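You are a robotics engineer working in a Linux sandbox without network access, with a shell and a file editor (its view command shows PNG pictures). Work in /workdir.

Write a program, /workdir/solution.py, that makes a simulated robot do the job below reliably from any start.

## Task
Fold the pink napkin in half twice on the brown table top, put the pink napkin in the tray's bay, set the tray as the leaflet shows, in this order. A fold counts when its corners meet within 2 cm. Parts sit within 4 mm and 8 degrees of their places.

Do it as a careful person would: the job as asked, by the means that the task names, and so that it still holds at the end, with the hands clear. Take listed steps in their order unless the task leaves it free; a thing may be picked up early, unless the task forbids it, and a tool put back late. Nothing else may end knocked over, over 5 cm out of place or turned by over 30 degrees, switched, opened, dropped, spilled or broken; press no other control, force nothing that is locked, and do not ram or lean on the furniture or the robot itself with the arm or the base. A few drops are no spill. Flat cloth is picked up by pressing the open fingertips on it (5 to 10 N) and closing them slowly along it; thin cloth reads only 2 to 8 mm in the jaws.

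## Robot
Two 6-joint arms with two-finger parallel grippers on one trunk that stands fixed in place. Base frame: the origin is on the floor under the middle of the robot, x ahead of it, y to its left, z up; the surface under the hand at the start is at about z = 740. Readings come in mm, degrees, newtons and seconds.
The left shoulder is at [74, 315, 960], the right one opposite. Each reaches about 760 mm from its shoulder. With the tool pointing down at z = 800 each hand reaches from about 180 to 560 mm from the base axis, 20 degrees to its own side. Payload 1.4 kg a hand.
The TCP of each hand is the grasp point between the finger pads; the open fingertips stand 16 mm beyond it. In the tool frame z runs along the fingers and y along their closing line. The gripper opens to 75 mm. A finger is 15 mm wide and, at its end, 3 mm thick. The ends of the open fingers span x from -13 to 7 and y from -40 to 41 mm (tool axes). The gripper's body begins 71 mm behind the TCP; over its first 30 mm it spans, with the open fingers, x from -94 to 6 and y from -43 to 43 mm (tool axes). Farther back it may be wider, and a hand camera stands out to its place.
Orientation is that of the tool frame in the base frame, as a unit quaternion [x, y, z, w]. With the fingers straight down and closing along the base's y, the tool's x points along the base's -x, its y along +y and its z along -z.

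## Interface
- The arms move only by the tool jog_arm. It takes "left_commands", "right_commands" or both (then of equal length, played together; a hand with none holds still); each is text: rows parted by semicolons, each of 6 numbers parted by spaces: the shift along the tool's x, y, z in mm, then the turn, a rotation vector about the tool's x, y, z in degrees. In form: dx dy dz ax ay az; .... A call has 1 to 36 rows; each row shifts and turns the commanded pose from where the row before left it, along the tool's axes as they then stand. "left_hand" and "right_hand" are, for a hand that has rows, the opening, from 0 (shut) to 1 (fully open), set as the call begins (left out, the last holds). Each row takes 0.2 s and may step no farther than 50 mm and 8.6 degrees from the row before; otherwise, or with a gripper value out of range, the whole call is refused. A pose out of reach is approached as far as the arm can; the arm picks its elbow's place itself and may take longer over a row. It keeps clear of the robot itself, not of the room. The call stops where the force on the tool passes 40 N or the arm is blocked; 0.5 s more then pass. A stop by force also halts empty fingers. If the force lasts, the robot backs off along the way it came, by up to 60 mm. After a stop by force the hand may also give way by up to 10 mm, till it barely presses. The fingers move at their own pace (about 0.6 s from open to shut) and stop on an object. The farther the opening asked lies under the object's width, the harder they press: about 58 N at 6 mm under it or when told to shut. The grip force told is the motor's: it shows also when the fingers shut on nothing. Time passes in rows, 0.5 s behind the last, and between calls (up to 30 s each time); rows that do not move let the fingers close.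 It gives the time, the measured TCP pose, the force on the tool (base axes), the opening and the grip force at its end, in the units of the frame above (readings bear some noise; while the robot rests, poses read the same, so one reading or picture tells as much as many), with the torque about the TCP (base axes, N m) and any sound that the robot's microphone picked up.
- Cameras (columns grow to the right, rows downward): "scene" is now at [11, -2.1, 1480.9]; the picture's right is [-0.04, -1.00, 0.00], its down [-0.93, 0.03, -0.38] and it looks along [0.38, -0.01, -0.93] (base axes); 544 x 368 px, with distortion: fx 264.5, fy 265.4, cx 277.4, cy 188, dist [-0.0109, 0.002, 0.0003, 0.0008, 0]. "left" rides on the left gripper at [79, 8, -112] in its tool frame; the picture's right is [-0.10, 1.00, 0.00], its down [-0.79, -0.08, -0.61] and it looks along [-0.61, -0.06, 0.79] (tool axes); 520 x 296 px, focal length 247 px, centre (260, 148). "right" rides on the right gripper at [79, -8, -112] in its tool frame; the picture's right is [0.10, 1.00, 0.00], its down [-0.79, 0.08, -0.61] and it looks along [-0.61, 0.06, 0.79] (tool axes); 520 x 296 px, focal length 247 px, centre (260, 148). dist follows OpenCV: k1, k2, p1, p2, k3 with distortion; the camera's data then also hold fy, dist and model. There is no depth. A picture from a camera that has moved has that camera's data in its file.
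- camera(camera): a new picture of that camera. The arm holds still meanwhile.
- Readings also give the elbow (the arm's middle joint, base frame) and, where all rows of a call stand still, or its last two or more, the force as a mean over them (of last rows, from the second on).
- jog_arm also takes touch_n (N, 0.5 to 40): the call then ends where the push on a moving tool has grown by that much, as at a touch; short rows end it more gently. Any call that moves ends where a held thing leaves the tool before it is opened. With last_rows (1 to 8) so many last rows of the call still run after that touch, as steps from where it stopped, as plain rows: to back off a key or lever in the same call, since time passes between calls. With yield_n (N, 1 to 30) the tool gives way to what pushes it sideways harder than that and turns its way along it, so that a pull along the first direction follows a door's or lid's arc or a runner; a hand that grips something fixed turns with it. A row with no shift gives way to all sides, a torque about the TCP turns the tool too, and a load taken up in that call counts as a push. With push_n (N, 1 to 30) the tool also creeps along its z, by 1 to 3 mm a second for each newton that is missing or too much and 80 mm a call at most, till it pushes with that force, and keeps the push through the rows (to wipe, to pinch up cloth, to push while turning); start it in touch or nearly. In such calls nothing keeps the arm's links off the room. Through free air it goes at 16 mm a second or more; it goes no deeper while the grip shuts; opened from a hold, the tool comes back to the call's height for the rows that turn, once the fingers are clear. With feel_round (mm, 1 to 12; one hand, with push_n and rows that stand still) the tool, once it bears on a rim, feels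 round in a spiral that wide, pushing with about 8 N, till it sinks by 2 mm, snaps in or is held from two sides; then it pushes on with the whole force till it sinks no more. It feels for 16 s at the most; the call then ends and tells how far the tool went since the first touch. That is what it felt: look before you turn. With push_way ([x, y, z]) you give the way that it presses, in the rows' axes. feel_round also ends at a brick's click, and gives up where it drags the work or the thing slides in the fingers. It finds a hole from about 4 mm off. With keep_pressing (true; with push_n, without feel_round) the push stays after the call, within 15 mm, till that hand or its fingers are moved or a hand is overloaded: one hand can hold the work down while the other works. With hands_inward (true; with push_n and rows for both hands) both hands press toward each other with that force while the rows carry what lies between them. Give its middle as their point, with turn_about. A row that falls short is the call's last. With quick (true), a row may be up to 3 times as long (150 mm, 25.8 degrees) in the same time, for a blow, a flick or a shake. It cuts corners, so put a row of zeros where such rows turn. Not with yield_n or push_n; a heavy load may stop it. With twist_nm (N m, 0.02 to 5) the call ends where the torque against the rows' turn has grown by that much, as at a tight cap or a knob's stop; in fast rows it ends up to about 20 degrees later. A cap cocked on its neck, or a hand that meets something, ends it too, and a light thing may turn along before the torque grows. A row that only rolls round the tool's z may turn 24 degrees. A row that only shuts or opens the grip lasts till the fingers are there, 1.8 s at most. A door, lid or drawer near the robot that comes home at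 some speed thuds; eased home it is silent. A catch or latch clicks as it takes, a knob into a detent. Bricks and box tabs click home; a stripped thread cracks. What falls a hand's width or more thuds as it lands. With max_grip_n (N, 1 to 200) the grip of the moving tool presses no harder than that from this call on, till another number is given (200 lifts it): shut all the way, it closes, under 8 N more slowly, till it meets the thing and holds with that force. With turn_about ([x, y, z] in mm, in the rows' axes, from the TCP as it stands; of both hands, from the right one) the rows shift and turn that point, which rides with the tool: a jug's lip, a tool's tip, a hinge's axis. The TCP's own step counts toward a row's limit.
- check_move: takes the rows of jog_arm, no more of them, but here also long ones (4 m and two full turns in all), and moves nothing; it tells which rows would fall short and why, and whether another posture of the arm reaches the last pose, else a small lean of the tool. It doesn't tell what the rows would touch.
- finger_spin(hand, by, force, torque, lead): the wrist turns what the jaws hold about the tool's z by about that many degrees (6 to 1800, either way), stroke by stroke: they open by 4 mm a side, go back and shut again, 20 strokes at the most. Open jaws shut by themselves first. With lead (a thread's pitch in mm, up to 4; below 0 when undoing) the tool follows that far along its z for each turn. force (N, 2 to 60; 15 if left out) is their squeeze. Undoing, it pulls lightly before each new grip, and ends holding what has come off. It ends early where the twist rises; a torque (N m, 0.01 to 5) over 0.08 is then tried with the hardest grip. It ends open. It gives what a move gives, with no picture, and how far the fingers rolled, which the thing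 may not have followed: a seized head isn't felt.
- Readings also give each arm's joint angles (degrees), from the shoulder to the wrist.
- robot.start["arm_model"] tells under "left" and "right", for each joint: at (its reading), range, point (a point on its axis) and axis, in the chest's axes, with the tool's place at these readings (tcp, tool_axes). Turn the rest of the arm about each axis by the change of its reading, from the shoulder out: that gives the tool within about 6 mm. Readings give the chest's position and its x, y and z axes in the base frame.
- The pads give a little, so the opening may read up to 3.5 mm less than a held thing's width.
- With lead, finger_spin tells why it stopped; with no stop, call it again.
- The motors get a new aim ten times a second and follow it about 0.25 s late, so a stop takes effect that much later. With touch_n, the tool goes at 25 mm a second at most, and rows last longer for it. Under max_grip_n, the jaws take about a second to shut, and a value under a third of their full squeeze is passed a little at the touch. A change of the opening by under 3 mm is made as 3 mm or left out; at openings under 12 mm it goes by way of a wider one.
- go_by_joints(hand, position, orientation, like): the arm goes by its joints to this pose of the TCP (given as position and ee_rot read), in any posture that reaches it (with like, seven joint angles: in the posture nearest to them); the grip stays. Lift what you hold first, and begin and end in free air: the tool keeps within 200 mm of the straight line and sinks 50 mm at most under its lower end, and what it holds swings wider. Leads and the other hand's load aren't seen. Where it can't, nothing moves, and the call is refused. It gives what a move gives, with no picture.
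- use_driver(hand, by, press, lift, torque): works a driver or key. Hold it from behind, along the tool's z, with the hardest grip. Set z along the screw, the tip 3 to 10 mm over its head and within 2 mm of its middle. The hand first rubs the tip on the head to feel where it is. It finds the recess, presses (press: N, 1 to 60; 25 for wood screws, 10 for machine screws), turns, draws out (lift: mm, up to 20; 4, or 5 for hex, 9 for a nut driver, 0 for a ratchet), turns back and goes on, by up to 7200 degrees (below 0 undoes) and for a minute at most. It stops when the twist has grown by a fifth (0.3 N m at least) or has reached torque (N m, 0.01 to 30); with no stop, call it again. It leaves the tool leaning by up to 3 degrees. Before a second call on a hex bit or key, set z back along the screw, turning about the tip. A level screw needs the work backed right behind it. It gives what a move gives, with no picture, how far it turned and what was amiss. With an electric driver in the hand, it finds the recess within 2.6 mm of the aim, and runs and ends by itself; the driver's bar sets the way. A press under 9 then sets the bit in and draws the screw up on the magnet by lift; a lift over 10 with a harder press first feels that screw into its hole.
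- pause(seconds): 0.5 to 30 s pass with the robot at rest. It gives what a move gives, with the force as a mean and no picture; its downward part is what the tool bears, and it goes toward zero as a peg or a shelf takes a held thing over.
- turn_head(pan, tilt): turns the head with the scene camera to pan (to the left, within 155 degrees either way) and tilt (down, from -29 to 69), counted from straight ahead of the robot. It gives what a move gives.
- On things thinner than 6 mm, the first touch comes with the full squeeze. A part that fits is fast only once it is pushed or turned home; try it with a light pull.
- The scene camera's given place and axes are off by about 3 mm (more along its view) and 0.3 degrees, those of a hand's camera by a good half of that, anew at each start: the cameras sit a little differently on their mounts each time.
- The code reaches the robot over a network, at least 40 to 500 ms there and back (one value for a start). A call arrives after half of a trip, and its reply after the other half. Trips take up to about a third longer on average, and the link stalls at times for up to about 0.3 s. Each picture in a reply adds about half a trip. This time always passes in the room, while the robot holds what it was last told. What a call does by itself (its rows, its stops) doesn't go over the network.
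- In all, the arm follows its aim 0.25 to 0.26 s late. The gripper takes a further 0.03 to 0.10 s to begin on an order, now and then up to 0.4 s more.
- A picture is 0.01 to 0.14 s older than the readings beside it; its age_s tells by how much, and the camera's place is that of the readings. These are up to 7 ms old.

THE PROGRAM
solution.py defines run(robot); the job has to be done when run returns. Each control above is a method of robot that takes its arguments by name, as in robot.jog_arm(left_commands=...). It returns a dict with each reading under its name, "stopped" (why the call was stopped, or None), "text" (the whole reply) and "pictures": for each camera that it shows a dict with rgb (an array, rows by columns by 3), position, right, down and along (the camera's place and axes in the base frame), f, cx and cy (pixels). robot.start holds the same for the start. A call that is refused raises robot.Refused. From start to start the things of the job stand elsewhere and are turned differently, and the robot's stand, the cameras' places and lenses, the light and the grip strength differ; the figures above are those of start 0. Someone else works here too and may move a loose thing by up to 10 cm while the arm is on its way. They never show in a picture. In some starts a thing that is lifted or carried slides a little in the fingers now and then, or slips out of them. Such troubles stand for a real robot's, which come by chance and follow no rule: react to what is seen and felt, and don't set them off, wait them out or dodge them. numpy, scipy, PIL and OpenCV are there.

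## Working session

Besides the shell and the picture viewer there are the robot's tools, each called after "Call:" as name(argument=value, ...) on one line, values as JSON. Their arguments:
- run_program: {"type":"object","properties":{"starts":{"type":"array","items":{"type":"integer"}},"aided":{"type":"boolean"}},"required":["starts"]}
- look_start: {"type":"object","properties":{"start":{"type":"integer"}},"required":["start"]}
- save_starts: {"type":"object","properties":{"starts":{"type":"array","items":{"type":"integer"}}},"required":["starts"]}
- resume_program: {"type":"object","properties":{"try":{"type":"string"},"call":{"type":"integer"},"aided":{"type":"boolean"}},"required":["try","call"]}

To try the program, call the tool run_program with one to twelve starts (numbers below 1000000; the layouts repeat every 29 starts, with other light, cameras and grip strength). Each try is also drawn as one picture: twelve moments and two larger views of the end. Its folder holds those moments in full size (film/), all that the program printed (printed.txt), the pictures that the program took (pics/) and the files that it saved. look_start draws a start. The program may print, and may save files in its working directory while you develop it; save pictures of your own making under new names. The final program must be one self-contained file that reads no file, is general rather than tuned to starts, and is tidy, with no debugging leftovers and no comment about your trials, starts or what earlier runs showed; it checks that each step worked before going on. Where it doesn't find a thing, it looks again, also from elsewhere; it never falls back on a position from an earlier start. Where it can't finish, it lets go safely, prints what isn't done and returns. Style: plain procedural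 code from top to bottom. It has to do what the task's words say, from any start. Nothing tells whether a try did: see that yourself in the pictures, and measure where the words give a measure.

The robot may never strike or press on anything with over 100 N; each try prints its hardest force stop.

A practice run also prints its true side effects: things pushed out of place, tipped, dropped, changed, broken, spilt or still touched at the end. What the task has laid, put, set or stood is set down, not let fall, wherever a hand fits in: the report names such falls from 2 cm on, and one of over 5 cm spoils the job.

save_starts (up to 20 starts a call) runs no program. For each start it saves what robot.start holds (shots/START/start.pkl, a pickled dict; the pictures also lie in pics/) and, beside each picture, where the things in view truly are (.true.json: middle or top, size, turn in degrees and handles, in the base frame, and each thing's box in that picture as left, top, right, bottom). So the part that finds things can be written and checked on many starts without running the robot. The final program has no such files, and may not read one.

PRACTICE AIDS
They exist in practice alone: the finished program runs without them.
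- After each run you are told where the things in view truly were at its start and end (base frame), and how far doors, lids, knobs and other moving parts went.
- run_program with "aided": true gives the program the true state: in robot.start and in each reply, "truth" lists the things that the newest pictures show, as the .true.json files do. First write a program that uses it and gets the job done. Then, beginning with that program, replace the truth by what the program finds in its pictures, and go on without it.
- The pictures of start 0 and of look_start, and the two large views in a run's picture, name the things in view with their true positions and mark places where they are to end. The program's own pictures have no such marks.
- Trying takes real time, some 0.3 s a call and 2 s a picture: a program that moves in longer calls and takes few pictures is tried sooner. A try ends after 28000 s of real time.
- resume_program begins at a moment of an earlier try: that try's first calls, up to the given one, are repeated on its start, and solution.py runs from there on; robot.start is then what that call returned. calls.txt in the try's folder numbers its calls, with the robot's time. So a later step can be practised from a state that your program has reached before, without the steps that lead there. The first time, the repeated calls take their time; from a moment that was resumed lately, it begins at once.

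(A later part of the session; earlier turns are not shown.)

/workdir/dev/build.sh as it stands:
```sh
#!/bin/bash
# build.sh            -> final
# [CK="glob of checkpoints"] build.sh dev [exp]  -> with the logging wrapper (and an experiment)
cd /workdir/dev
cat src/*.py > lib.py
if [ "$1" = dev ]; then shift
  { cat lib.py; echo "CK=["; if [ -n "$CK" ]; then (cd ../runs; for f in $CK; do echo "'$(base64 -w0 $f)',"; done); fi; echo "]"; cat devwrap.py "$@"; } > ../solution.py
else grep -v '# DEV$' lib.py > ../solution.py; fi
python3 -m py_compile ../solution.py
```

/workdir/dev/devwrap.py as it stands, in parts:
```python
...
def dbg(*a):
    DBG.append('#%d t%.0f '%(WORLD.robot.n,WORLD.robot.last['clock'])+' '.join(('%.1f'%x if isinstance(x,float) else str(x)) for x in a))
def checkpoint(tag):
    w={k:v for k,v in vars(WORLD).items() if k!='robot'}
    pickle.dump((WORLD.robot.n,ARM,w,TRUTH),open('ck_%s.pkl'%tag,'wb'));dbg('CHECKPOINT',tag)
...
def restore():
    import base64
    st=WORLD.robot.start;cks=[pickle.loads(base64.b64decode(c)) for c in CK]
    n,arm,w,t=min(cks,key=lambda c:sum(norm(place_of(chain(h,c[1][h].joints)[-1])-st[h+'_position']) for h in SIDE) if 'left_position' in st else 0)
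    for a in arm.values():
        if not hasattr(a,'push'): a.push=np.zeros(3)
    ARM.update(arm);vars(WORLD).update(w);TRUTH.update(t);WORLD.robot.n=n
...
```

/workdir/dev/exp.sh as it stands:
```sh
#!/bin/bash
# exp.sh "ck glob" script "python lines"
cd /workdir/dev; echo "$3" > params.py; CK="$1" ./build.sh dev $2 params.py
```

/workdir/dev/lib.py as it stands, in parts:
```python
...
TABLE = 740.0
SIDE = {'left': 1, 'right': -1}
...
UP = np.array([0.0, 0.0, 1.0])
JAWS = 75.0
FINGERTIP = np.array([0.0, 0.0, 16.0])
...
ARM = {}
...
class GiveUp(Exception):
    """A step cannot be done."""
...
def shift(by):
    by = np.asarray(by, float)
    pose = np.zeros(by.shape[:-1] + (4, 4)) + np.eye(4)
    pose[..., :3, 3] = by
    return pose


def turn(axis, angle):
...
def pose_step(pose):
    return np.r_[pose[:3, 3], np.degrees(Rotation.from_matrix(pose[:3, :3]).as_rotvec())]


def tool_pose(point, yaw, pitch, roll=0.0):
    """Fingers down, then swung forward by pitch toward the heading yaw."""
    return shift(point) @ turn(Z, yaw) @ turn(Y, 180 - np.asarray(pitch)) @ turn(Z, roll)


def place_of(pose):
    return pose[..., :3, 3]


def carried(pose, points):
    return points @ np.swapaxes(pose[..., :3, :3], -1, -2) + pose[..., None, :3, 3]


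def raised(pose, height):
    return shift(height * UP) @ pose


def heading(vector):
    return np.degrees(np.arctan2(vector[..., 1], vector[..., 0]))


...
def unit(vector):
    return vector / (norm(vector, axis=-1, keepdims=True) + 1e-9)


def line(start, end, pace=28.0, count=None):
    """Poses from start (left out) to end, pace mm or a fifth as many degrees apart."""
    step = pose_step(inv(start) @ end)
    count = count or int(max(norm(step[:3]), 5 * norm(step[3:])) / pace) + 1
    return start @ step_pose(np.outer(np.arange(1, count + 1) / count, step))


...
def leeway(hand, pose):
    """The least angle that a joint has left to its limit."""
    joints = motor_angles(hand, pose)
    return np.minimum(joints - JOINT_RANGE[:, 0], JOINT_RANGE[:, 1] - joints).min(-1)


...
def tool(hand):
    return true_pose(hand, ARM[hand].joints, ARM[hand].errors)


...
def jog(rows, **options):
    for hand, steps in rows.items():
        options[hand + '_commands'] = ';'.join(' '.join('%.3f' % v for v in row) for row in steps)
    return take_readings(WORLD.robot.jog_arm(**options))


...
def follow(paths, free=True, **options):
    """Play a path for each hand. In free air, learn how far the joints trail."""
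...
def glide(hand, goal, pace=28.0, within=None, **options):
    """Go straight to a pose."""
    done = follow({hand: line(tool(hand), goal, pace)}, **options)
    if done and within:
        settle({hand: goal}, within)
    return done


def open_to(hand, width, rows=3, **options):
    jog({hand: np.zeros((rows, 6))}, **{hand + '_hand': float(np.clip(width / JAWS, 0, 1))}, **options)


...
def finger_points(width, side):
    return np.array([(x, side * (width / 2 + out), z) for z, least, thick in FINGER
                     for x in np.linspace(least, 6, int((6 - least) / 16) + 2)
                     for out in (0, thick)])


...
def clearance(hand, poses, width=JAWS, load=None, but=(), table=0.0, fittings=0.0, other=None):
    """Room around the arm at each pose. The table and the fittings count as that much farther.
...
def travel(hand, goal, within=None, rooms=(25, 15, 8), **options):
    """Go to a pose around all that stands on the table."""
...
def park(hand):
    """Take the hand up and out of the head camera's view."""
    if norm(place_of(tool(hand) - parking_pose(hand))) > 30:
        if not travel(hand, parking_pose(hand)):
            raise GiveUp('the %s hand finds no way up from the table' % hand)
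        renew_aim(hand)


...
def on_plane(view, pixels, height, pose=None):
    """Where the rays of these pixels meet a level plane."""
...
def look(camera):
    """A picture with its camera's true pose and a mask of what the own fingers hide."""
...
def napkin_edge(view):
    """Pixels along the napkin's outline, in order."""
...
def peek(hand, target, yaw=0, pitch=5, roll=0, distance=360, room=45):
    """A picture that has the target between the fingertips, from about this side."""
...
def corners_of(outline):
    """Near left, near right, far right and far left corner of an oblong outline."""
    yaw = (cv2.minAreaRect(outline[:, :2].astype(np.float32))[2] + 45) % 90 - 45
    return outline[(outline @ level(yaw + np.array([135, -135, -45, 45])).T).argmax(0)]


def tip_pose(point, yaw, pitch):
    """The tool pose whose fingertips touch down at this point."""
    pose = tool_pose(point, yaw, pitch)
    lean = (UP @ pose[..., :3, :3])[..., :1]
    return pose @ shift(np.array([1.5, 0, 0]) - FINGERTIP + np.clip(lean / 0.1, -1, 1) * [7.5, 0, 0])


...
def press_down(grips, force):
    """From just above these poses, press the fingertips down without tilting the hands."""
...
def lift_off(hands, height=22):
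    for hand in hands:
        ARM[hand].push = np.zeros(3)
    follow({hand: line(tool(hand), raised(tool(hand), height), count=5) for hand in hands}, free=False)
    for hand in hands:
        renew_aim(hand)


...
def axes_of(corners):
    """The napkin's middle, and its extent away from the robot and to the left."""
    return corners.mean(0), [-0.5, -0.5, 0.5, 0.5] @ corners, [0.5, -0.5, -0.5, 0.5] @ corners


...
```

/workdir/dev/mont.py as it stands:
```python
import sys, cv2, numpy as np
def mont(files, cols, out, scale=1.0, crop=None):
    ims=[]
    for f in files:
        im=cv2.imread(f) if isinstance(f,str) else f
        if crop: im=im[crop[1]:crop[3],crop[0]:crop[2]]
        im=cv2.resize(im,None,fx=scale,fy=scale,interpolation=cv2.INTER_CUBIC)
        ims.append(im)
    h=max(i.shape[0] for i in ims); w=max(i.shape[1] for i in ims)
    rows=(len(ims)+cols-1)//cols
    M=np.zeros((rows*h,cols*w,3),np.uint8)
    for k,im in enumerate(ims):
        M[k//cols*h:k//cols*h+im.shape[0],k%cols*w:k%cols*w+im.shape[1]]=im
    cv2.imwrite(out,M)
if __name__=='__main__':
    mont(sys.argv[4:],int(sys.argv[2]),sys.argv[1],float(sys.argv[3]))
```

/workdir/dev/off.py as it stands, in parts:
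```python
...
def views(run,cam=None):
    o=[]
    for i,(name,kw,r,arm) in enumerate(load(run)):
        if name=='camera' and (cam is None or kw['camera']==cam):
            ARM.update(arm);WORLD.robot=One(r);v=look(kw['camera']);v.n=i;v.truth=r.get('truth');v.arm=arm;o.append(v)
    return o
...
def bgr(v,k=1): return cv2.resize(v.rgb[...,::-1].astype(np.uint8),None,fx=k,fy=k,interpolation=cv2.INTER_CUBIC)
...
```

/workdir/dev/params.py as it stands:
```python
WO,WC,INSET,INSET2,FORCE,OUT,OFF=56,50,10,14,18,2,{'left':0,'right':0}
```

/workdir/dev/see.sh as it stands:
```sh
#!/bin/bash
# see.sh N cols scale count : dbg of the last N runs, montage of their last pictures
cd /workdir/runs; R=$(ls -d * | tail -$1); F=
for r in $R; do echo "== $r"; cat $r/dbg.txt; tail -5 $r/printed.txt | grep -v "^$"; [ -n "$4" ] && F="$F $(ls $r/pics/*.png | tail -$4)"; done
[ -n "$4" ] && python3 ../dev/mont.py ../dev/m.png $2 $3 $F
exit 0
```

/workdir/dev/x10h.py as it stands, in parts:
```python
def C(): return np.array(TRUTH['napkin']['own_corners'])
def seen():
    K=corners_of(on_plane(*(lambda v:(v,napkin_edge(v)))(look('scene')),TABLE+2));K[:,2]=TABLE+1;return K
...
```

View /workdir/dev/m.png

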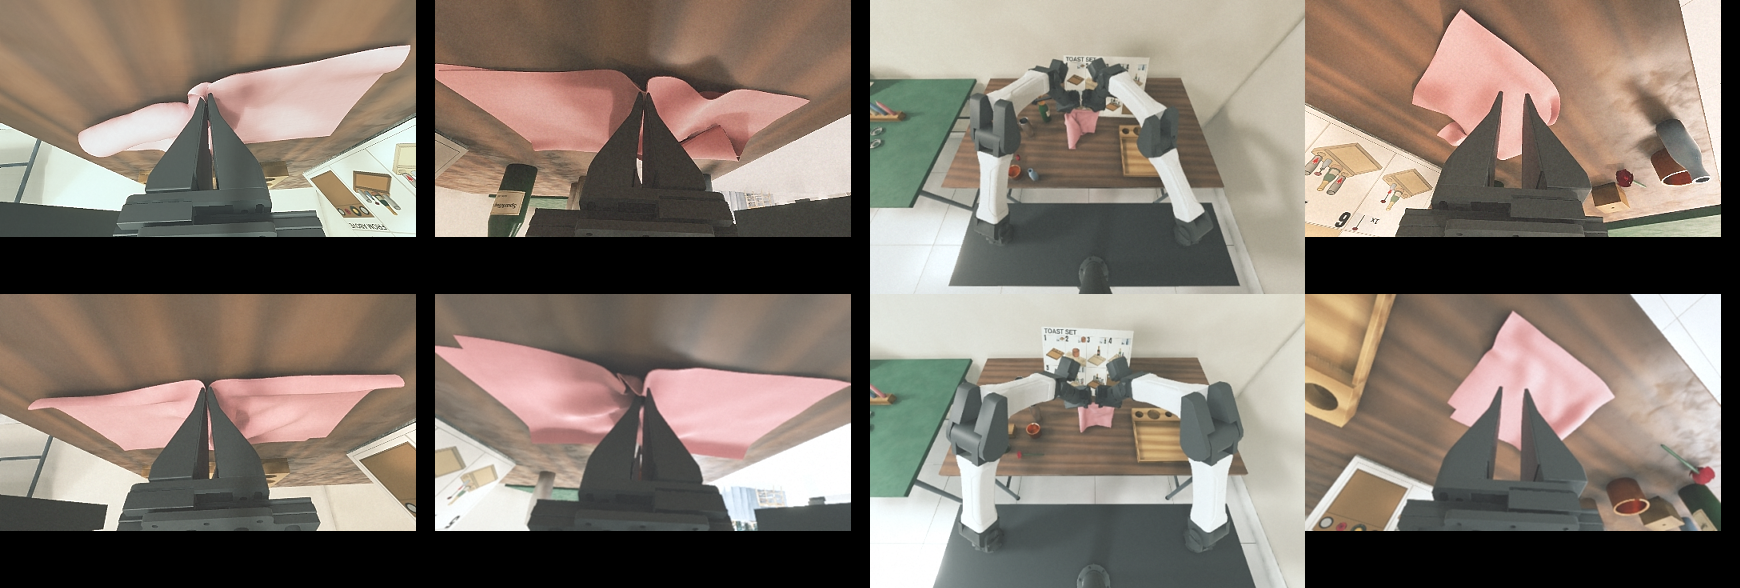

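```bash
cd /workdir/dev; cat > x20.py <<'E'
def body(robot):
    restore();h='right';look('scene')
    for W,steps,F,inset,pitch in TRIALS:
        c=C();a=unit((c[0]+c[3]-c[1]-c[2])*[1,1,0]);s=np.cross(UP,a);mid=c.mean(0);mid[2]=TABLE+1
        g=tip_pose(mid+inset*s,heading(a)+90,pitch);open_to(h,W)
        if not travel(h,raised(g,20),within=1.0): raise GiveUp('way')
        press_down({h:g},F);c0=C();p0=pose_step(inv(g)@tool(h))
        if steps==1: jog({h:np.zeros((10,6))},push_n=F,right_hand=0.0)
        elif steps==0: jog({h:np.zeros((14,6))},push_n=F,right_hand=0.0,max_grip_n=7)
        else:
            for w in list(np.linspace(W,13,steps))[1:]+[0]: jog({h:np.zeros((2,6))},right_hand=w/JAWS)
        d=(C()-c0)@a;wd=ARM[h].width;p1=pose_step(inv(g)@tool(h))
        jog({h:np.zeros((6,6))},right_hand=W/JAWS,max_grip_n=200);lift_off([h],20);c=C()
        dbg((W,steps,F,inset,pitch),'far bot/top',-d[[0,3]],'near bot/top',d[[1,2]],'w',wd,'pose',p0[:5],p1[:5],'after',(c[3]-c[0])@a,(c[2]-c[1])@a,norm(c[0]-c[1]),norm(c[3]-c[2]))
E
./exp.sh "032*/ck_turned.pkl 033*/ck_turned.pkl" "x10h.py x20.py" "TRIALS=[(52,9,9,12,10),(52,1,9,12,10),(52,0,9,12,10),(52,9,5,12,10),(52,9,9,4,10),(52,9,9,30,10),(75,12,9,12,10),(75,1,9,12,10),(36,6,9,12,10),(52,9,9,12,0)]"
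```

```text
(no output)
```

Call:
resume_program(try="032_start20", call=91, aided=true)

```text
start 20: the program ran to its end; ended at 508 s after 183 calls; force stops 0; side effects: none; picture: runs/047_start20/film.png
truly, at the start (base frame, mm): pink napkin middle [507.0, 47.0, 740.0], its own corners [[335.0, 209.0, 741.0], [347.0, -114.0, 741.0], [669.0, -108.0, 742.0], [659.0, 214.0, 741.0]], 100% lying open; brown table top top [640.0, 50.0, 740.0], turned -90.0 degrees; tray's bay top [415.0, -275.0, 748.0], turned -90.0 degrees; toasting flute middle [548.0, 333.0, 799.0], turned 32.0 degrees; copper bottle sleeve middle [320.0, 359.0, 762.0], turned 152.0 degrees; slim vase middle [305.0, 267.0, 782.0], turned 170.0 degrees; toasting flute middle [582.0, 415.0, 799.0], turned -24.0 degrees; small sparkling wine bottle middle [657.0, 259.0, 832.0], turned 19.0 degrees; silk rose middle [396.0, 414.0, 749.0], turned 11.0 degrees; rose block middle [460.0, 435.0, 761.0], turned -90.0 degrees; oak toast tray middle [450.0, -275.0, 754.0], turned -90.0 degrees
truly, at the end (base frame, mm): pink napkin middle [458.0, 6.0, 745.0], its own corners [[612.0, -62.0, 741.0], [331.0, -67.0, 741.0], [358.0, -101.0, 743.0], [543.0, -103.0, 741.0]], 50% lying open; brown table top top [640.0, 50.0, 740.0], turned -90.0 degrees; toasting flute middle [548.0, 333.0, 799.0], turned 32.0 degrees; copper bottle sleeve middle [320.0, 359.0, 762.0], turned 152.0 degrees; slim vase middle [305.0, 267.0, 782.0], turned 170.0 degrees; toasting flute middle [582.0, 415.0, 799.0], turned -24.0 degrees; small sparkling wine bottle middle [657.0, 259.0, 832.0], turned 19.0 degrees; silk rose middle [396.0, 414.0, 749.0], turned 11.0 degrees; oak toast tray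 middle [450.0, -275.0, 754.0], turned -90.0 degrees; leaflet middle [770.0, -62.0, 873.0], turned -93.0 degrees; rose block middle [460.0, 435.0, 761.0], turned -90.0 degrees
```

```bash
cd /workdir/dev; ./see.sh 1
```

```text
== 047_start20
#111 t245 (52, 9, 9, 12, 10) far bot/top [ 3.  26.1] near bot/top [19.9 21.9] w 2.2 pose [ 2.   0.5  0.7 -0.3  0.2] [ 3.6  2.9  0.4 -0.9  0.6] after -28.1 -9.0 310.8 291.0
#126 t271 (52, 1, 9, 12, 10) far bot/top [ 1.  28.8] near bot/top [18.5 13.5] w 3.0 pose [-1.7  0.7  1.5 -0.1 -0.3] [ 0.8  5.   0.9 -0.9  0.2] after -35.1 -14.9 319.7 300.2
#135 t289 (52, 0, 9, 12, 10) far bot/top [ 5.1 28.3] near bot/top [10.9  9.8] w 12.4 pose [-0.4 -0.9  0.8  0.1 -0.2] [ 2.2  6.3  0.3 -1.2  0.1] after -40.7 -17.0 311.2 287.3
#158 t321 (52, 9, 5, 12, 10) far bot/top [-13.3 -23.3] near bot/top [23.7 16.7] w 0.0 pose [-3.2 -2.8  0.4  0.7 -0.6] [-1.5  1.1  0.9 -0.3 -0.3] after -32.8 -23.9 316.9 307.0
#177 t355 (52, 9, 9, 4, 10) far bot/top [10.6 23.8] near bot/top [-2.9  8.6] w 2.3 pose [ 0.3  1.3  1.5 -0.2  0. ] [ 1.1  1.2  1.6 -0.2  0.2] after -30.5 -12.2 313.9 296.0
#195 t381 (52, 9, 9, 30, 10) far bot/top [16.8 36.7] near bot/top [25.4 19.5] w 10.1 pose [ 0.5  1.8  0.9 -0.3  0.1] [ 0.6  3.   0.7 -0.4  0.4] after -40.1 -18.0 307.9 286.1
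#221 t422 (75, 12, 9, 12, 10) far bot/top [28.8 45.7] near bot/top [ 3.9 33.3] w 2.5 pose [-0.1  0.8  1.9 -0.1 -0.1] [ 2.8  1.8  1.2 -0.2  0.5] after -45.8 7.5 286.0 233.0
#236 t444 (75, 1, 9, 12, 10) far bot/top [ 5. 44.] near bot/top [ 6. 37.] w 2.0 pose [-1.   0.1  1.7  0.  -0.1] [ 1.2  2.1  1.5 -0.4  0.4] after -58.0 19.0 288.0 211.0
#251 t472 (36, 6, 9, 12, 10) far bot/top [ 9. 20.] near bot/top [ 1. 10.] w 2.2 pose [-0.7  0.3  1.7  0.  -0.3] [-0.1  1.8  2.1 -0.5 -0.2] after -55.1 17.9 286.0 213.0
#274 t508 (52, 9, 9, 12, 0) far bot/top [-0.  30.9] near bot/top [ 7.1 31.1] w 2.8 pose [-0.1 -0.2  1.8 -0.3 -0.2] [ 1.5 -0.9  2.  -0.2  0.3] after -68.7 27.3 281.0 185.0
```

```bash
cd /workdir/dev; cat > x21h.py <<'E'
def r4(tag):
    c=C();dbg(tag,'b',c[0].astype(int),(c[3]-c[0]).astype(int),'a',c[1].astype(int),(c[2]-c[1]).astype(int),'top',TRUTH['napkin']['top_z']-740,'MAX',norm(c[:,None]-c[None],axis=-1).max(),[ARM[h].width for h in SIDE])
def scoop(point,inward,lean,side,swing,width):
    g=tool_pose(point,heading(inward),lean,90*side)@turn(Y,swing);low=np.sign(-g[2,1])
    g=g@shift([1.5,-low*width/2,-16]);return raised(g,point[2]-carried(g,finger_points(width,low))[:,2].min())
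def slide_under(h,g,inward,depth,force=2):
    pre=shift(-(depth+14)*inward)@g
    if not travel(h,raised(pre,30),within=1.5): raise GiveUp('way')
    press_down({h:pre},force);look(h);follow({h:line(raised(pre,-2),raised(g,-2),count=12)},free=False);look(h)
E
cat > x21.py <<'E'
def body(robot):
    restore();park('right');park('left');K=seen();m,ahead,aside=axes_of(K);u=unit(aside);w=np.cross(u,UP);r4('start');dbg(K)
    for h,along,lean,side in TRIALS:
        p=K[1]+along*unit(K[0]-K[1])+20*w;p[2]=TABLE;g=scoop(p,w,lean,side,0,40);dbg('room',clearance(h,g[None],40,table=20),leeway(h,g))
        open_to(h,40);slide_under(h,g,w,20);r4('under');dbg(pose_step(inv(g)@tool(h)))
        follow({h:line(tool(h),raised(shift(-30*w)@g,-1),count=8)},free=False);lift_off([h],30);park(h)
E
./exp.sh "030*/ck_fold1.pkl" "x10h.py x21h.py x21.py" "TRIALS=[('left',45,50,1),('left',160,35,-1),('left',260,45,1)]"
```

```text
(no output)
```

Call:
resume_program(try="030_start21", call=70, aided=true)

```text
start 21: the program ran to its end; ended at 183 s after 16 calls; force stops 0; side effects: none; picture: runs/048_start21/film.png
truly, at the start (base frame, mm): pink napkin middle [533.0, -9.0, 740.0], its own corners [[370.0, 162.0, 741.0], [365.0, -162.0, 741.0], [687.0, -172.0, 743.0], [693.0, 150.0, 741.0]], 100% lying open; brown table top top [690.0, 0.0, 740.0], turned -90.0 degrees; tray's bay top [465.0, -325.0, 748.0], turned -90.0 degrees; toasting flute middle [594.0, 264.0, 799.0], turned -78.0 degrees; copper bottle sleeve middle [510.0, 268.0, 762.0], turned -69.0 degrees; slim vase middle [505.0, 510.0, 782.0], turned -66.0 degrees; toasting flute middle [742.0, 350.0, 799.0], turned -63.0 degrees; small sparkling wine bottle middle [432.0, 391.0, 832.0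], turned 82.0 degrees; silk rose middle [397.0, 270.0, 749.0], turned -180.0 degrees; rose block middle [510.0, 385.0, 761.0], turned -90.0 degrees; oak toast tray middle [500.0, -325.0, 754.0], turned -90.0 degrees
truly, at the end (base frame, mm): pink napkin middle [491.0, -8.0, 742.0], its own corners [[569.0, 160.0, 741.0], [565.0, -162.0, 741.0], [563.0, -171.0, 743.0], [569.0, 152.0, 742.0]], 53% lying open; brown table top top [690.0, 0.0, 740.0], turned -90.0 degrees; tray's bay top [465.0, -325.0, 748.0], turned -90.0 degrees; toasting flute middle [594.0, 264.0, 799.0], turned -78.0 degrees; copper bottle sleeve middle [510.0, 268.0, 762.0], turned -69.0 degrees; slim vase middle [505.0, 510.0, 782.0], turned -66.0 degrees; toasting flute middle [742.0, 350.0, 799.0], turned -63.0 degrees; small sparkling wine bottle middle [432.0, 391.0, 832.0], turned 82.0 degrees; silk rose middle [397.0, 270.0, 749.0], turned -180.0 degrees; rose block middle [510.0, 385.0, 761.0], turned -90.0 degrees; oak toast tray middle [500.0, -325.0, 754.0], turned -90.0 degrees
Traceback (most recent call last):
  File "solution.py", line 906, in run
    try: (globals().get('body') or _run)(WORLD.robot)
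         ~~~~~~~~~~~~~~~~~~~~~~~~~~~~~~~^^^^^^^^^^^^^
  File "solution.py", line 974, in body
    open_to(h,40);slide_under(h,g,w,20);r4('under');dbg(pose_step(inv(g)@tool(h)))
                  ~~~~~~~~~~~^^^^^^^^^^
  File "solution.py", line 968, in slide_under
    if not travel(h,raised(pre,30),within=1.5): raise GiveUp('way')
                                                ^^^^^^^^^^^^^^^^^^^
<run_path>.GiveUp: way
```

```bash
cd /workdir/dev; ./see.sh 1 3 1 6
```

```text
== 048_start21
#71 t152 start b [569 160 741] [ 0 -8  1] a [ 565 -162  741] [-2 -9  2] top 16.0 MAX 331.1 [16.1, 16.2]
#71 t152 [[ 422.8  149.4  741. ]
 [ 411.4 -172.5  741. ]
 [ 569.2 -171.5  741. ]
 [ 570.3  158.7  741. ]]
#71 t152 room [4.] 44.1
#80 t169 under b [569 160 741] [ 0 -8  1] a [ 565 -162  741] [-2 -9  2] top 16.0 MAX 331.1 [40.1, 16.2]
#80 t169 [-10.9  -6.4 -14.1   0.9  -1.2   1.1]
#85 t181 room [-99.] -7.7
  File "solution.py", line 968, in slide_under
    if not travel(h,raised(pre,30),within=1.5): raise GiveUp('way')
                                                ^^^^^^^^^^^^^^^^^^^
<run_path>.GiveUp: way
```

View /workdir/dev/m.png

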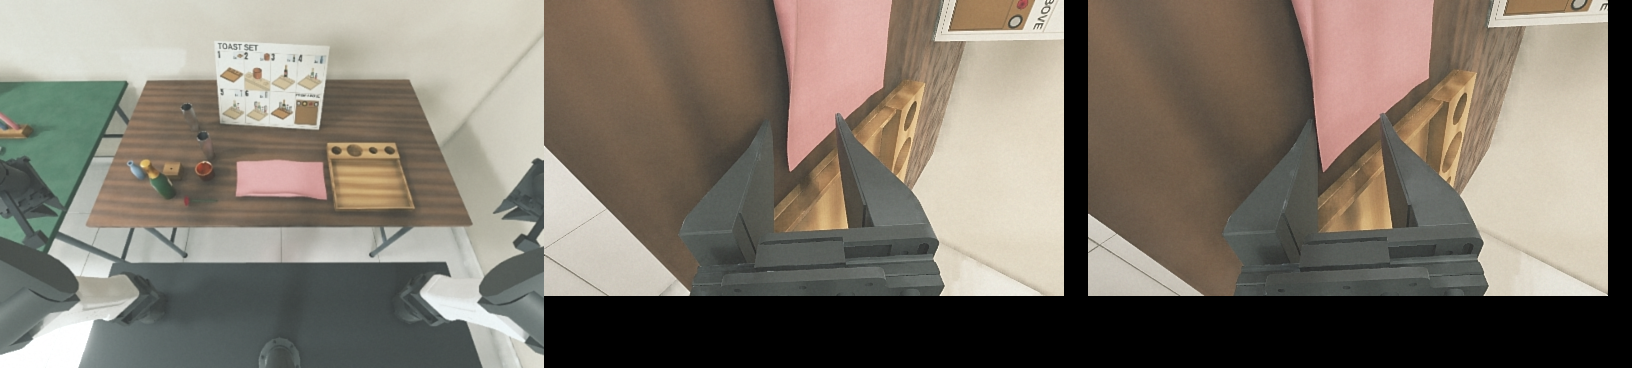

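```bash
cd /workdir/dev; cat > t.py <<'E'
from off import *
V=views('048_start21')
s,a,b=V
for v in (a,b):
    e=napkin_edge(v);p=e[e[:,1].argmax()];print(p,place_of(v.pose),[on_plane(v,p[None],z)[0] for z in (741,745,749,753)])
e=napkin_edge(s)
for z in (741,749): print(corners_of(on_plane(s,e,z))[1])
ims=[cv2.resize(bgr(v)[0:200,180:380],None,fx=4,fy=4,interpolation=cv2.INTER_CUBIC) for v in (a,b)]
cv2.imwrite('m.png',np.hstack(ims))
E
python3 t.py
```

```text
[247.  170.5] [323.9 -50.8 847.2] [array([ 417. , -184.6,  741. ]), array([ 413.5, -179.5,  745. ]), array([ 410. , -174.5,  749. ]), array([ 406.5, -169.5,  753. ])]
[236.1 171.5] [346.8 -57.4 851.2] [array([ 421.9, -183.8,  741. ]), array([ 419.2, -179.3,  745. ]), array([ 416.5, -174.7,  749. ]), array([ 413.7, -170.1,  753. ])]
[ 411.9 -172.7  741. ]
[ 407.7 -170.9  749. ]
```

View /workdir/dev/m.png

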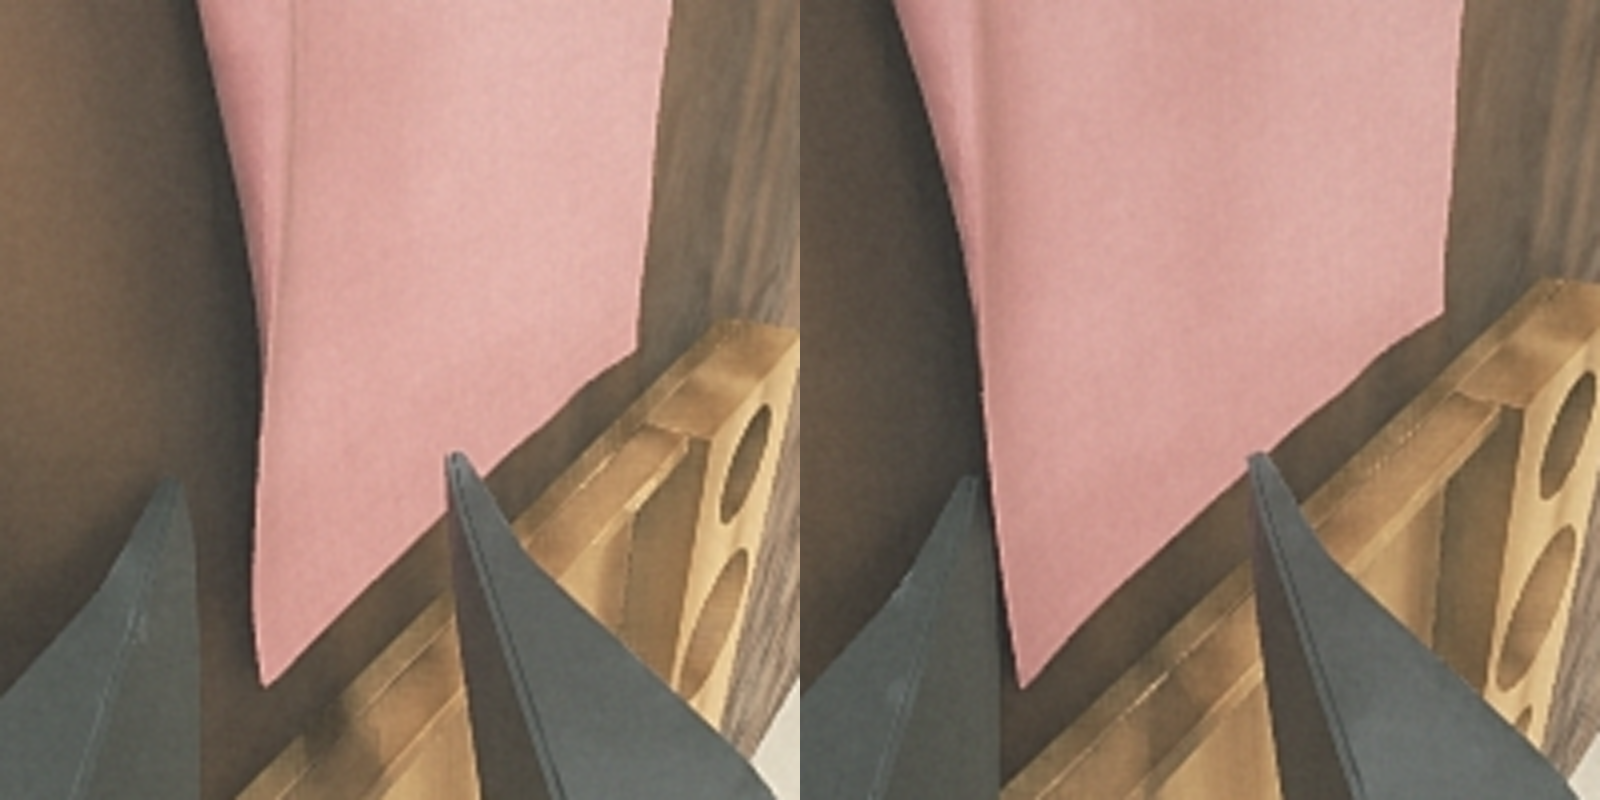

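```bash
cd /workdir/dev; cat > x22h.py <<'E'
def r4(tag):
    c=C();dbg(tag,'c0',c[0].astype(int),(c[3]-c[0]).astype(int),'c1',c[1].astype(int),(c[2]-c[1]).astype(int),'top',TRUTH['napkin']['top_z']-740,'MAX',norm(c[:,None]-c[None],axis=-1).max(),[ARM[h].width for h in SIDE])
def face(point,inward,lean,side,swing):
    return tool_pose(point,heading(inward),lean,90*side)@turn(Y,swing)@shift(np.array([1.5,0,0])-FINGERTIP)
def scoop(point,inward,lean,side,swing,width):
    g=face(point,inward,lean,side,swing);low=np.sign(-g[2,1])
    g=g@shift([0,-low*width/2,0]);return raised(g,point[2]-carried(g,finger_points(width,low))[:,2].min())
def tip(h): return place_of(tool(h)@shift(FINGERTIP-[1.5,0,0]))
def clamp(h,width):
    g=tool(h);low=np.sign(-g[2,1]);follow({h:line(g,g@shift([0,low*(width/2-5),0]),count=3)},free=False,**{h+'_hand':0.0});open_to(h,0,3)
def take(s):
    F,N=('right','left') if s<0 else ('left','right')
    K=seen();M,A,B=(K[1],K[2],K[3]) if s<0 else (K[0],K[3],K[2]);m,ahead,aside=axes_of(K);u=-s*unit(aside);w=unit(ahead);r4('start')
    M=M-4*w;p=M+DN*u+10*w;p[2]=TABLE+2;g=scoop(p,w,LN,SN*s,0,30);dbg('N',clearance(N,g[None],30,table=20),leeway(N,g),g[:3,0]@u)
    open_to(N,30);pre=shift(-20*w)@g
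    if not travel(N,raised(pre,25),within=1.5): raise GiveUp('wayN')
    glide(N,pre,8,within=1);glide(N,g,6,within=1);look(N);open_to(N,0,5);r4('N shut');hold=tool(N)
    up=shift((TABLE+LIFT-tip(N)[2])*UP)@hold;glide(N,up,8,within=1.5)
    e=unit(A-M);p=M+ENTER*e+DEEP*u;p[2]=TABLE+2;g=scoop(p,u,LF,s,PF,50);q=A-INS*e+DEEP*u;q[2]=TABLE+2;g2=scoop(q,u,LF,s,PF,50);pre=shift(-(DEEP+12)*u)@g
    dbg('F',clearance(F,np.array([pre,g,g2]),50,table=20),leeway(F,np.array([pre,g,g2])),g[:3,0],g[:3,2])
    open_to(F,50)
    if not travel(F,raised(pre,25),within=2): raise GiveUp('wayF')
    glide(F,pre,8,within=1);look(F);glide(F,g,6,within=1);look(F);r4('in')
    follow({F:line(tool(F),g2,count=16),N:line(tool(N),raised(hold,3),count=16)});look(F);r4('traced');open_to(F,0,5);r4('F shut');checkpoint('held')
def carry(s):
    F,N=('right','left') if s<0 else ('left','right')
    c=C();a,b=(c[1]+c[2])/2,(c[0]+c[3])/2
    if s>0: a,b=b,a
    u=unit((b-a)*[1,1,0]);w=-s*np.cross(u,UP);t=np.linspace(0,1,41)[1:];sh=(1-np.cos(np.pi*t))/2*0.7+0.3*t
    f0,n0=tip(F),tip(N);f1=b+((f0-a)@w)*w-(27-EXTRA)*u;f1[2]=TABLE+12;n1=b+((n0-a)@w)*w-(DN-EXTRA)*u;n1[2]=TABLE+NZ;dbg(f0-a,n0-a)
    P={F:[],N:[]}
    for k,x in zip(t,sh):
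        z=np.sin(np.pi*k)**0.9*UP;p=f0+x*(f1-f0)+HIGH*z
        for lean in np.arange(max(MINLEAN,LF-k*60),70):
            if leeway(F,face(p,u,lean,s,PF))>5: break
        P[F].append(face(p,u,lean,s,PF));P[N].append(face(n0+x*(n1-n0)+(HIGH-DN+20)*z,w,LN+15*z[2],SN*s,0)@turn(Z,s*180*np.clip((k-0.15)/0.7,0,1)))
    P={h:np.array(p) for h,p in P.items()};dbg('lean',lean,'room',clearance(N,P[N],2,table=20,other=P[F])[::4],leeway(N,P[N]).min())
    for i,j in ((0,13),(13,24),(24,40)):
        if not follow({h:p[i:j] for h,p in P.items()}): raise GiveUp('short')
        look('scene');r4('go')
    open_to(N,16);glide(N,P[N][-1]@shift([0,0,-35]),6);r4('N free');open_to(F,16);glide(F,P[F][-1]@shift([0,0,-35]),6);r4('free');park(N);park(F);checkpoint('fold2')
    look('scene');peek('right',C().mean(0)-80*u-80*w,0,10,0,240,20);r4('end')
def body(robot):
    restore()
    if max(a.width for a in ARM.values())>10: park('right');park('left');take(S)
    carry(S)
E
./exp.sh "030*/ck_fold1.pkl" "x10h.py x22h.py" "S,DN,LN,SN,LIFT,ENTER,DEEP,INS,LF,PF,EXTRA,HIGH,NZ,MINLEAN=-1,60,45,1,50,45,18,30,50,-10,0,130,24,20"
cat > t.py <<'E'
from off import *
exec(open('x22h.py').read())
for s in (-1,1):
  u=np.array([0,-s,0.]);w=np.array([1.,0,0])
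  g=face(np.zeros(3),u,50,s,-10);print(s,'F x',g[:3,0],'z',g[:3,2])
  g=face(np.zeros(3),w,45,s,0);print('N x',g[:3,0],'mid',(g@turn(Z,s*90))[:3,0])
E
python3 t.py
```

```text
-1 F x [ 1.   0.1 -0.1] z [-0.2  0.8 -0.6]
N x [-0. -1. -0.] mid [ 0.7 -0.   0.7]
1 F x [ 1.  -0.1 -0.1] z [-0.2 -0.8 -0.6]
N x [-0.  1. -0.] mid [0.7 0.  0.7]
```

```bash
cd /workdir/dev; ls -la . src; cat exp.sh see.sh build.sh; wc -l src/*.py; nproc
```

```text
.:
total 2820
drwxr-xr-x 3 agent agent    4096 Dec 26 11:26 .
drwxr-xr-x 8 agent agent    4096 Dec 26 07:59 ..
-rw-r--r-- 1 agent agent    1311 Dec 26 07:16 boxcal.py
-rwxr-xr-x 1 agent agent     465 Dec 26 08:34 build.sh
-rw-r--r-- 1 agent agent   87813 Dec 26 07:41 cal.pkl
-rw-r--r-- 1 agent agent    2015 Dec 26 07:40 cal.py
-rw-r--r-- 1 agent agent    1695 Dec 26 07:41 cal2.py
-rw-r--r-- 1 agent agent    4032 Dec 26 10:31 devwrap.py
-rw-r--r-- 1 agent agent    1436 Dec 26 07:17 e1.py
-rw-r--r-- 1 agent agent    1130 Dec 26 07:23 e2.py
-rw-r--r-- 1 agent agent    1993 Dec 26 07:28 e3.py
-rw-r--r-- 1 agent agent    1767 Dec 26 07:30 e4.py
-rw-r--r-- 1 agent agent    1531 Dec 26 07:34 e5.py
-rw-r--r-- 1 agent agent    1059 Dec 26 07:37 e6.py
-rw-r--r-- 1 agent agent     765 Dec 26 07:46 e7.py
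-rw-r--r-- 1 agent agent    3140 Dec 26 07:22 ef.py
-rwxr-xr-x 1 agent agent     129 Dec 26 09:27 exp.sh
-rw-r--r-- 1 agent agent  616169 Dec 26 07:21 g_left.png
-rw-r--r-- 1 agent agent  671519 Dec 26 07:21 g_right.png
-rw-r--r-- 1 agent agent    4278 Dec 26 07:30 head.py
-rw-r--r-- 1 agent agent    2147 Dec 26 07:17 kin.py
-rw-r--r-- 1 agent agent     853 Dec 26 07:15 kin0.py
-rw-r--r-- 1 agent agent    1444 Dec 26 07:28 lg.py
-rw-r--r-- 1 agent agent   39194 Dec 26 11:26 lib.py
-rw-r--r-- 1 agent agent 1220650 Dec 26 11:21 m.png
-rw-r--r-- 1 agent agent     691 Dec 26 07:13 mont.py
-rw-r--r-- 1 agent agent    1981 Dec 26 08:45 off.py
-rw-r--r-- 1 agent agent     101 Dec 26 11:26 params.py
-rwxr-xr-x 1 agent agent     354 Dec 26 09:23 see.sh
drwxr-xr-x 2 agent agent    4096 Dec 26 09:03 src
-rw-r--r-- 1 agent agent     258 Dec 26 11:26 t.py
-rw-r--r-- 1 agent agent     505 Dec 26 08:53 t2.py
-rw-r--r-- 1 agent agent     637 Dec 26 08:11 t_cal.py
-rw-r--r-- 1 agent agent    1626 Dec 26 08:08 t_cal2.py
-rw-r--r-- 1 agent agent     809 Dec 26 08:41 t_gap.py
-rw-r--r-- 1 agent agent     983 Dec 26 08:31 t_k.py
-rw-r--r-- 1 agent agent     500 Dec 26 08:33 t_k2.py
-rw-r--r-- 1 agent agent     915 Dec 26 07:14 tab.py
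-rw-r--r-- 1 agent agent     825 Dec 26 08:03 x1.py
-rw-r--r-- 1 agent agent    1389 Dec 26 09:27 x10.py
-rw-r--r-- 1 agent agent    1456 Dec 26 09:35 x10h.py
-rw-r--r-- 1 agent agent     636 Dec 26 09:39 x11.py
-rw-r--r-- 1 agent agent     146 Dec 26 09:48 x12.py
-rw-r--r-- 1 agent agent    1404 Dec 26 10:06 x13.py
-rw-r--r-- 1 agent agent    1418 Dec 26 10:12 x14.py
-rw-r--r-- 1 agent agent    1726 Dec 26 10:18 x15.py
-rw-r--r-- 1 agent agent    2254 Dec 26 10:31 x16.py
-rw-r--r-- 1 agent agent     554 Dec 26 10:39 x16h.py
-rw-r--r-- 1 agent agent    1020 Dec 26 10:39 x17.py
-rw-r--r-- 1 agent agent    2011 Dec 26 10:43 x18.py
-rw-r--r-- 1 agent agent    1581 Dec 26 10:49 x19.py
-rw-r--r-- 1 agent agent    2432 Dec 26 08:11 x2.py
-rw-r--r-- 1 agent agent    1003 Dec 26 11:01 x20.py
-rw-r--r-- 1 agent agent     508 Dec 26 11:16 x21.py
-rw-r--r-- 1 agent agent     734 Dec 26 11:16 x21h.py
-rw-r--r-- 1 agent agent    3369 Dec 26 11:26 x22h.py
-rw-r--r-- 1 agent agent    3811 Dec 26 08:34 x3.py
-rw-r--r-- 1 agent agent    1491 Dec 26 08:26 x4.py
-rw-r--r-- 1 agent agent     538 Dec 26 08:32 x5.py
-rw-r--r-- 1 agent agent    2143 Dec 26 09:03 x6.py
-rw-r--r-- 1 agent agent    1066 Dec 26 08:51 x7.py
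-rw-r--r-- 1 agent agent     950 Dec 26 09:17 x8.py
-rw-r--r-- 1 agent agent    1151 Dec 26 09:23 x9.py

src:
total 60
drwxr-xr-x 2 agent agent  4096 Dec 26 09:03 .
drwxr-xr-x 3 agent agent  4096 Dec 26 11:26 ..
-rw-r--r-- 1 agent agent 10114 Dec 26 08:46 10_core.py
-rw-r--r-- 1 agent agent  8615 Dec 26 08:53 20_plan.py
-rw-r--r-- 1 agent agent  8453 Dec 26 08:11 30_vision.py
-rw-r--r-- 1 agent agent  5020 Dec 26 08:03 34_find.py
-rw-r--r-- 1 agent agent  6992 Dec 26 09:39 40_napkin.py
#!/bin/bash
# exp.sh "ck glob" script "python lines"
cd /workdir/dev; echo "$3" > params.py; CK="$1" ./build.sh dev $2 params.py
#!/bin/bash
# see.sh N cols scale count : dbg of the last N runs, montage of their last pictures
cd /workdir/runs; R=$(ls -d * | tail -$1); F=
for r in $R; do echo "== $r"; cat $r/dbg.txt; tail -5 $r/printed.txt | grep -v "^$"; [ -n "$4" ] && F="$F $(ls $r/pics/*.png | tail -$4)"; done
[ -n "$4" ] && python3 ../dev/mont.py ../dev/m.png $2 $3 $F
exit 0
#!/bin/bash
# build.sh            -> final
# [CK="glob of checkpoints"] build.sh dev [exp]  -> with the logging wrapper (and an experiment)
cd /workdir/dev
cat src/*.py > lib.py
if [ "$1" = dev ]; then shift
  { cat lib.py; echo "CK=["; if [ -n "$CK" ]; then (cd ../runs; for f in $CK; do echo "'$(base64 -w0 $f)',"; done); fi; echo "]"; cat devwrap.py "$@"; } > ../solution.py
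else grep -v '# DEV$' lib.py > ../solution.py; fi
python3 -m py_compile ../solution.py
  277 src/10_core.py
  185 src/20_plan.py
  172 src/30_vision.py
   96 src/34_find.py
  126 src/40_napkin.py
  856 total
2
```

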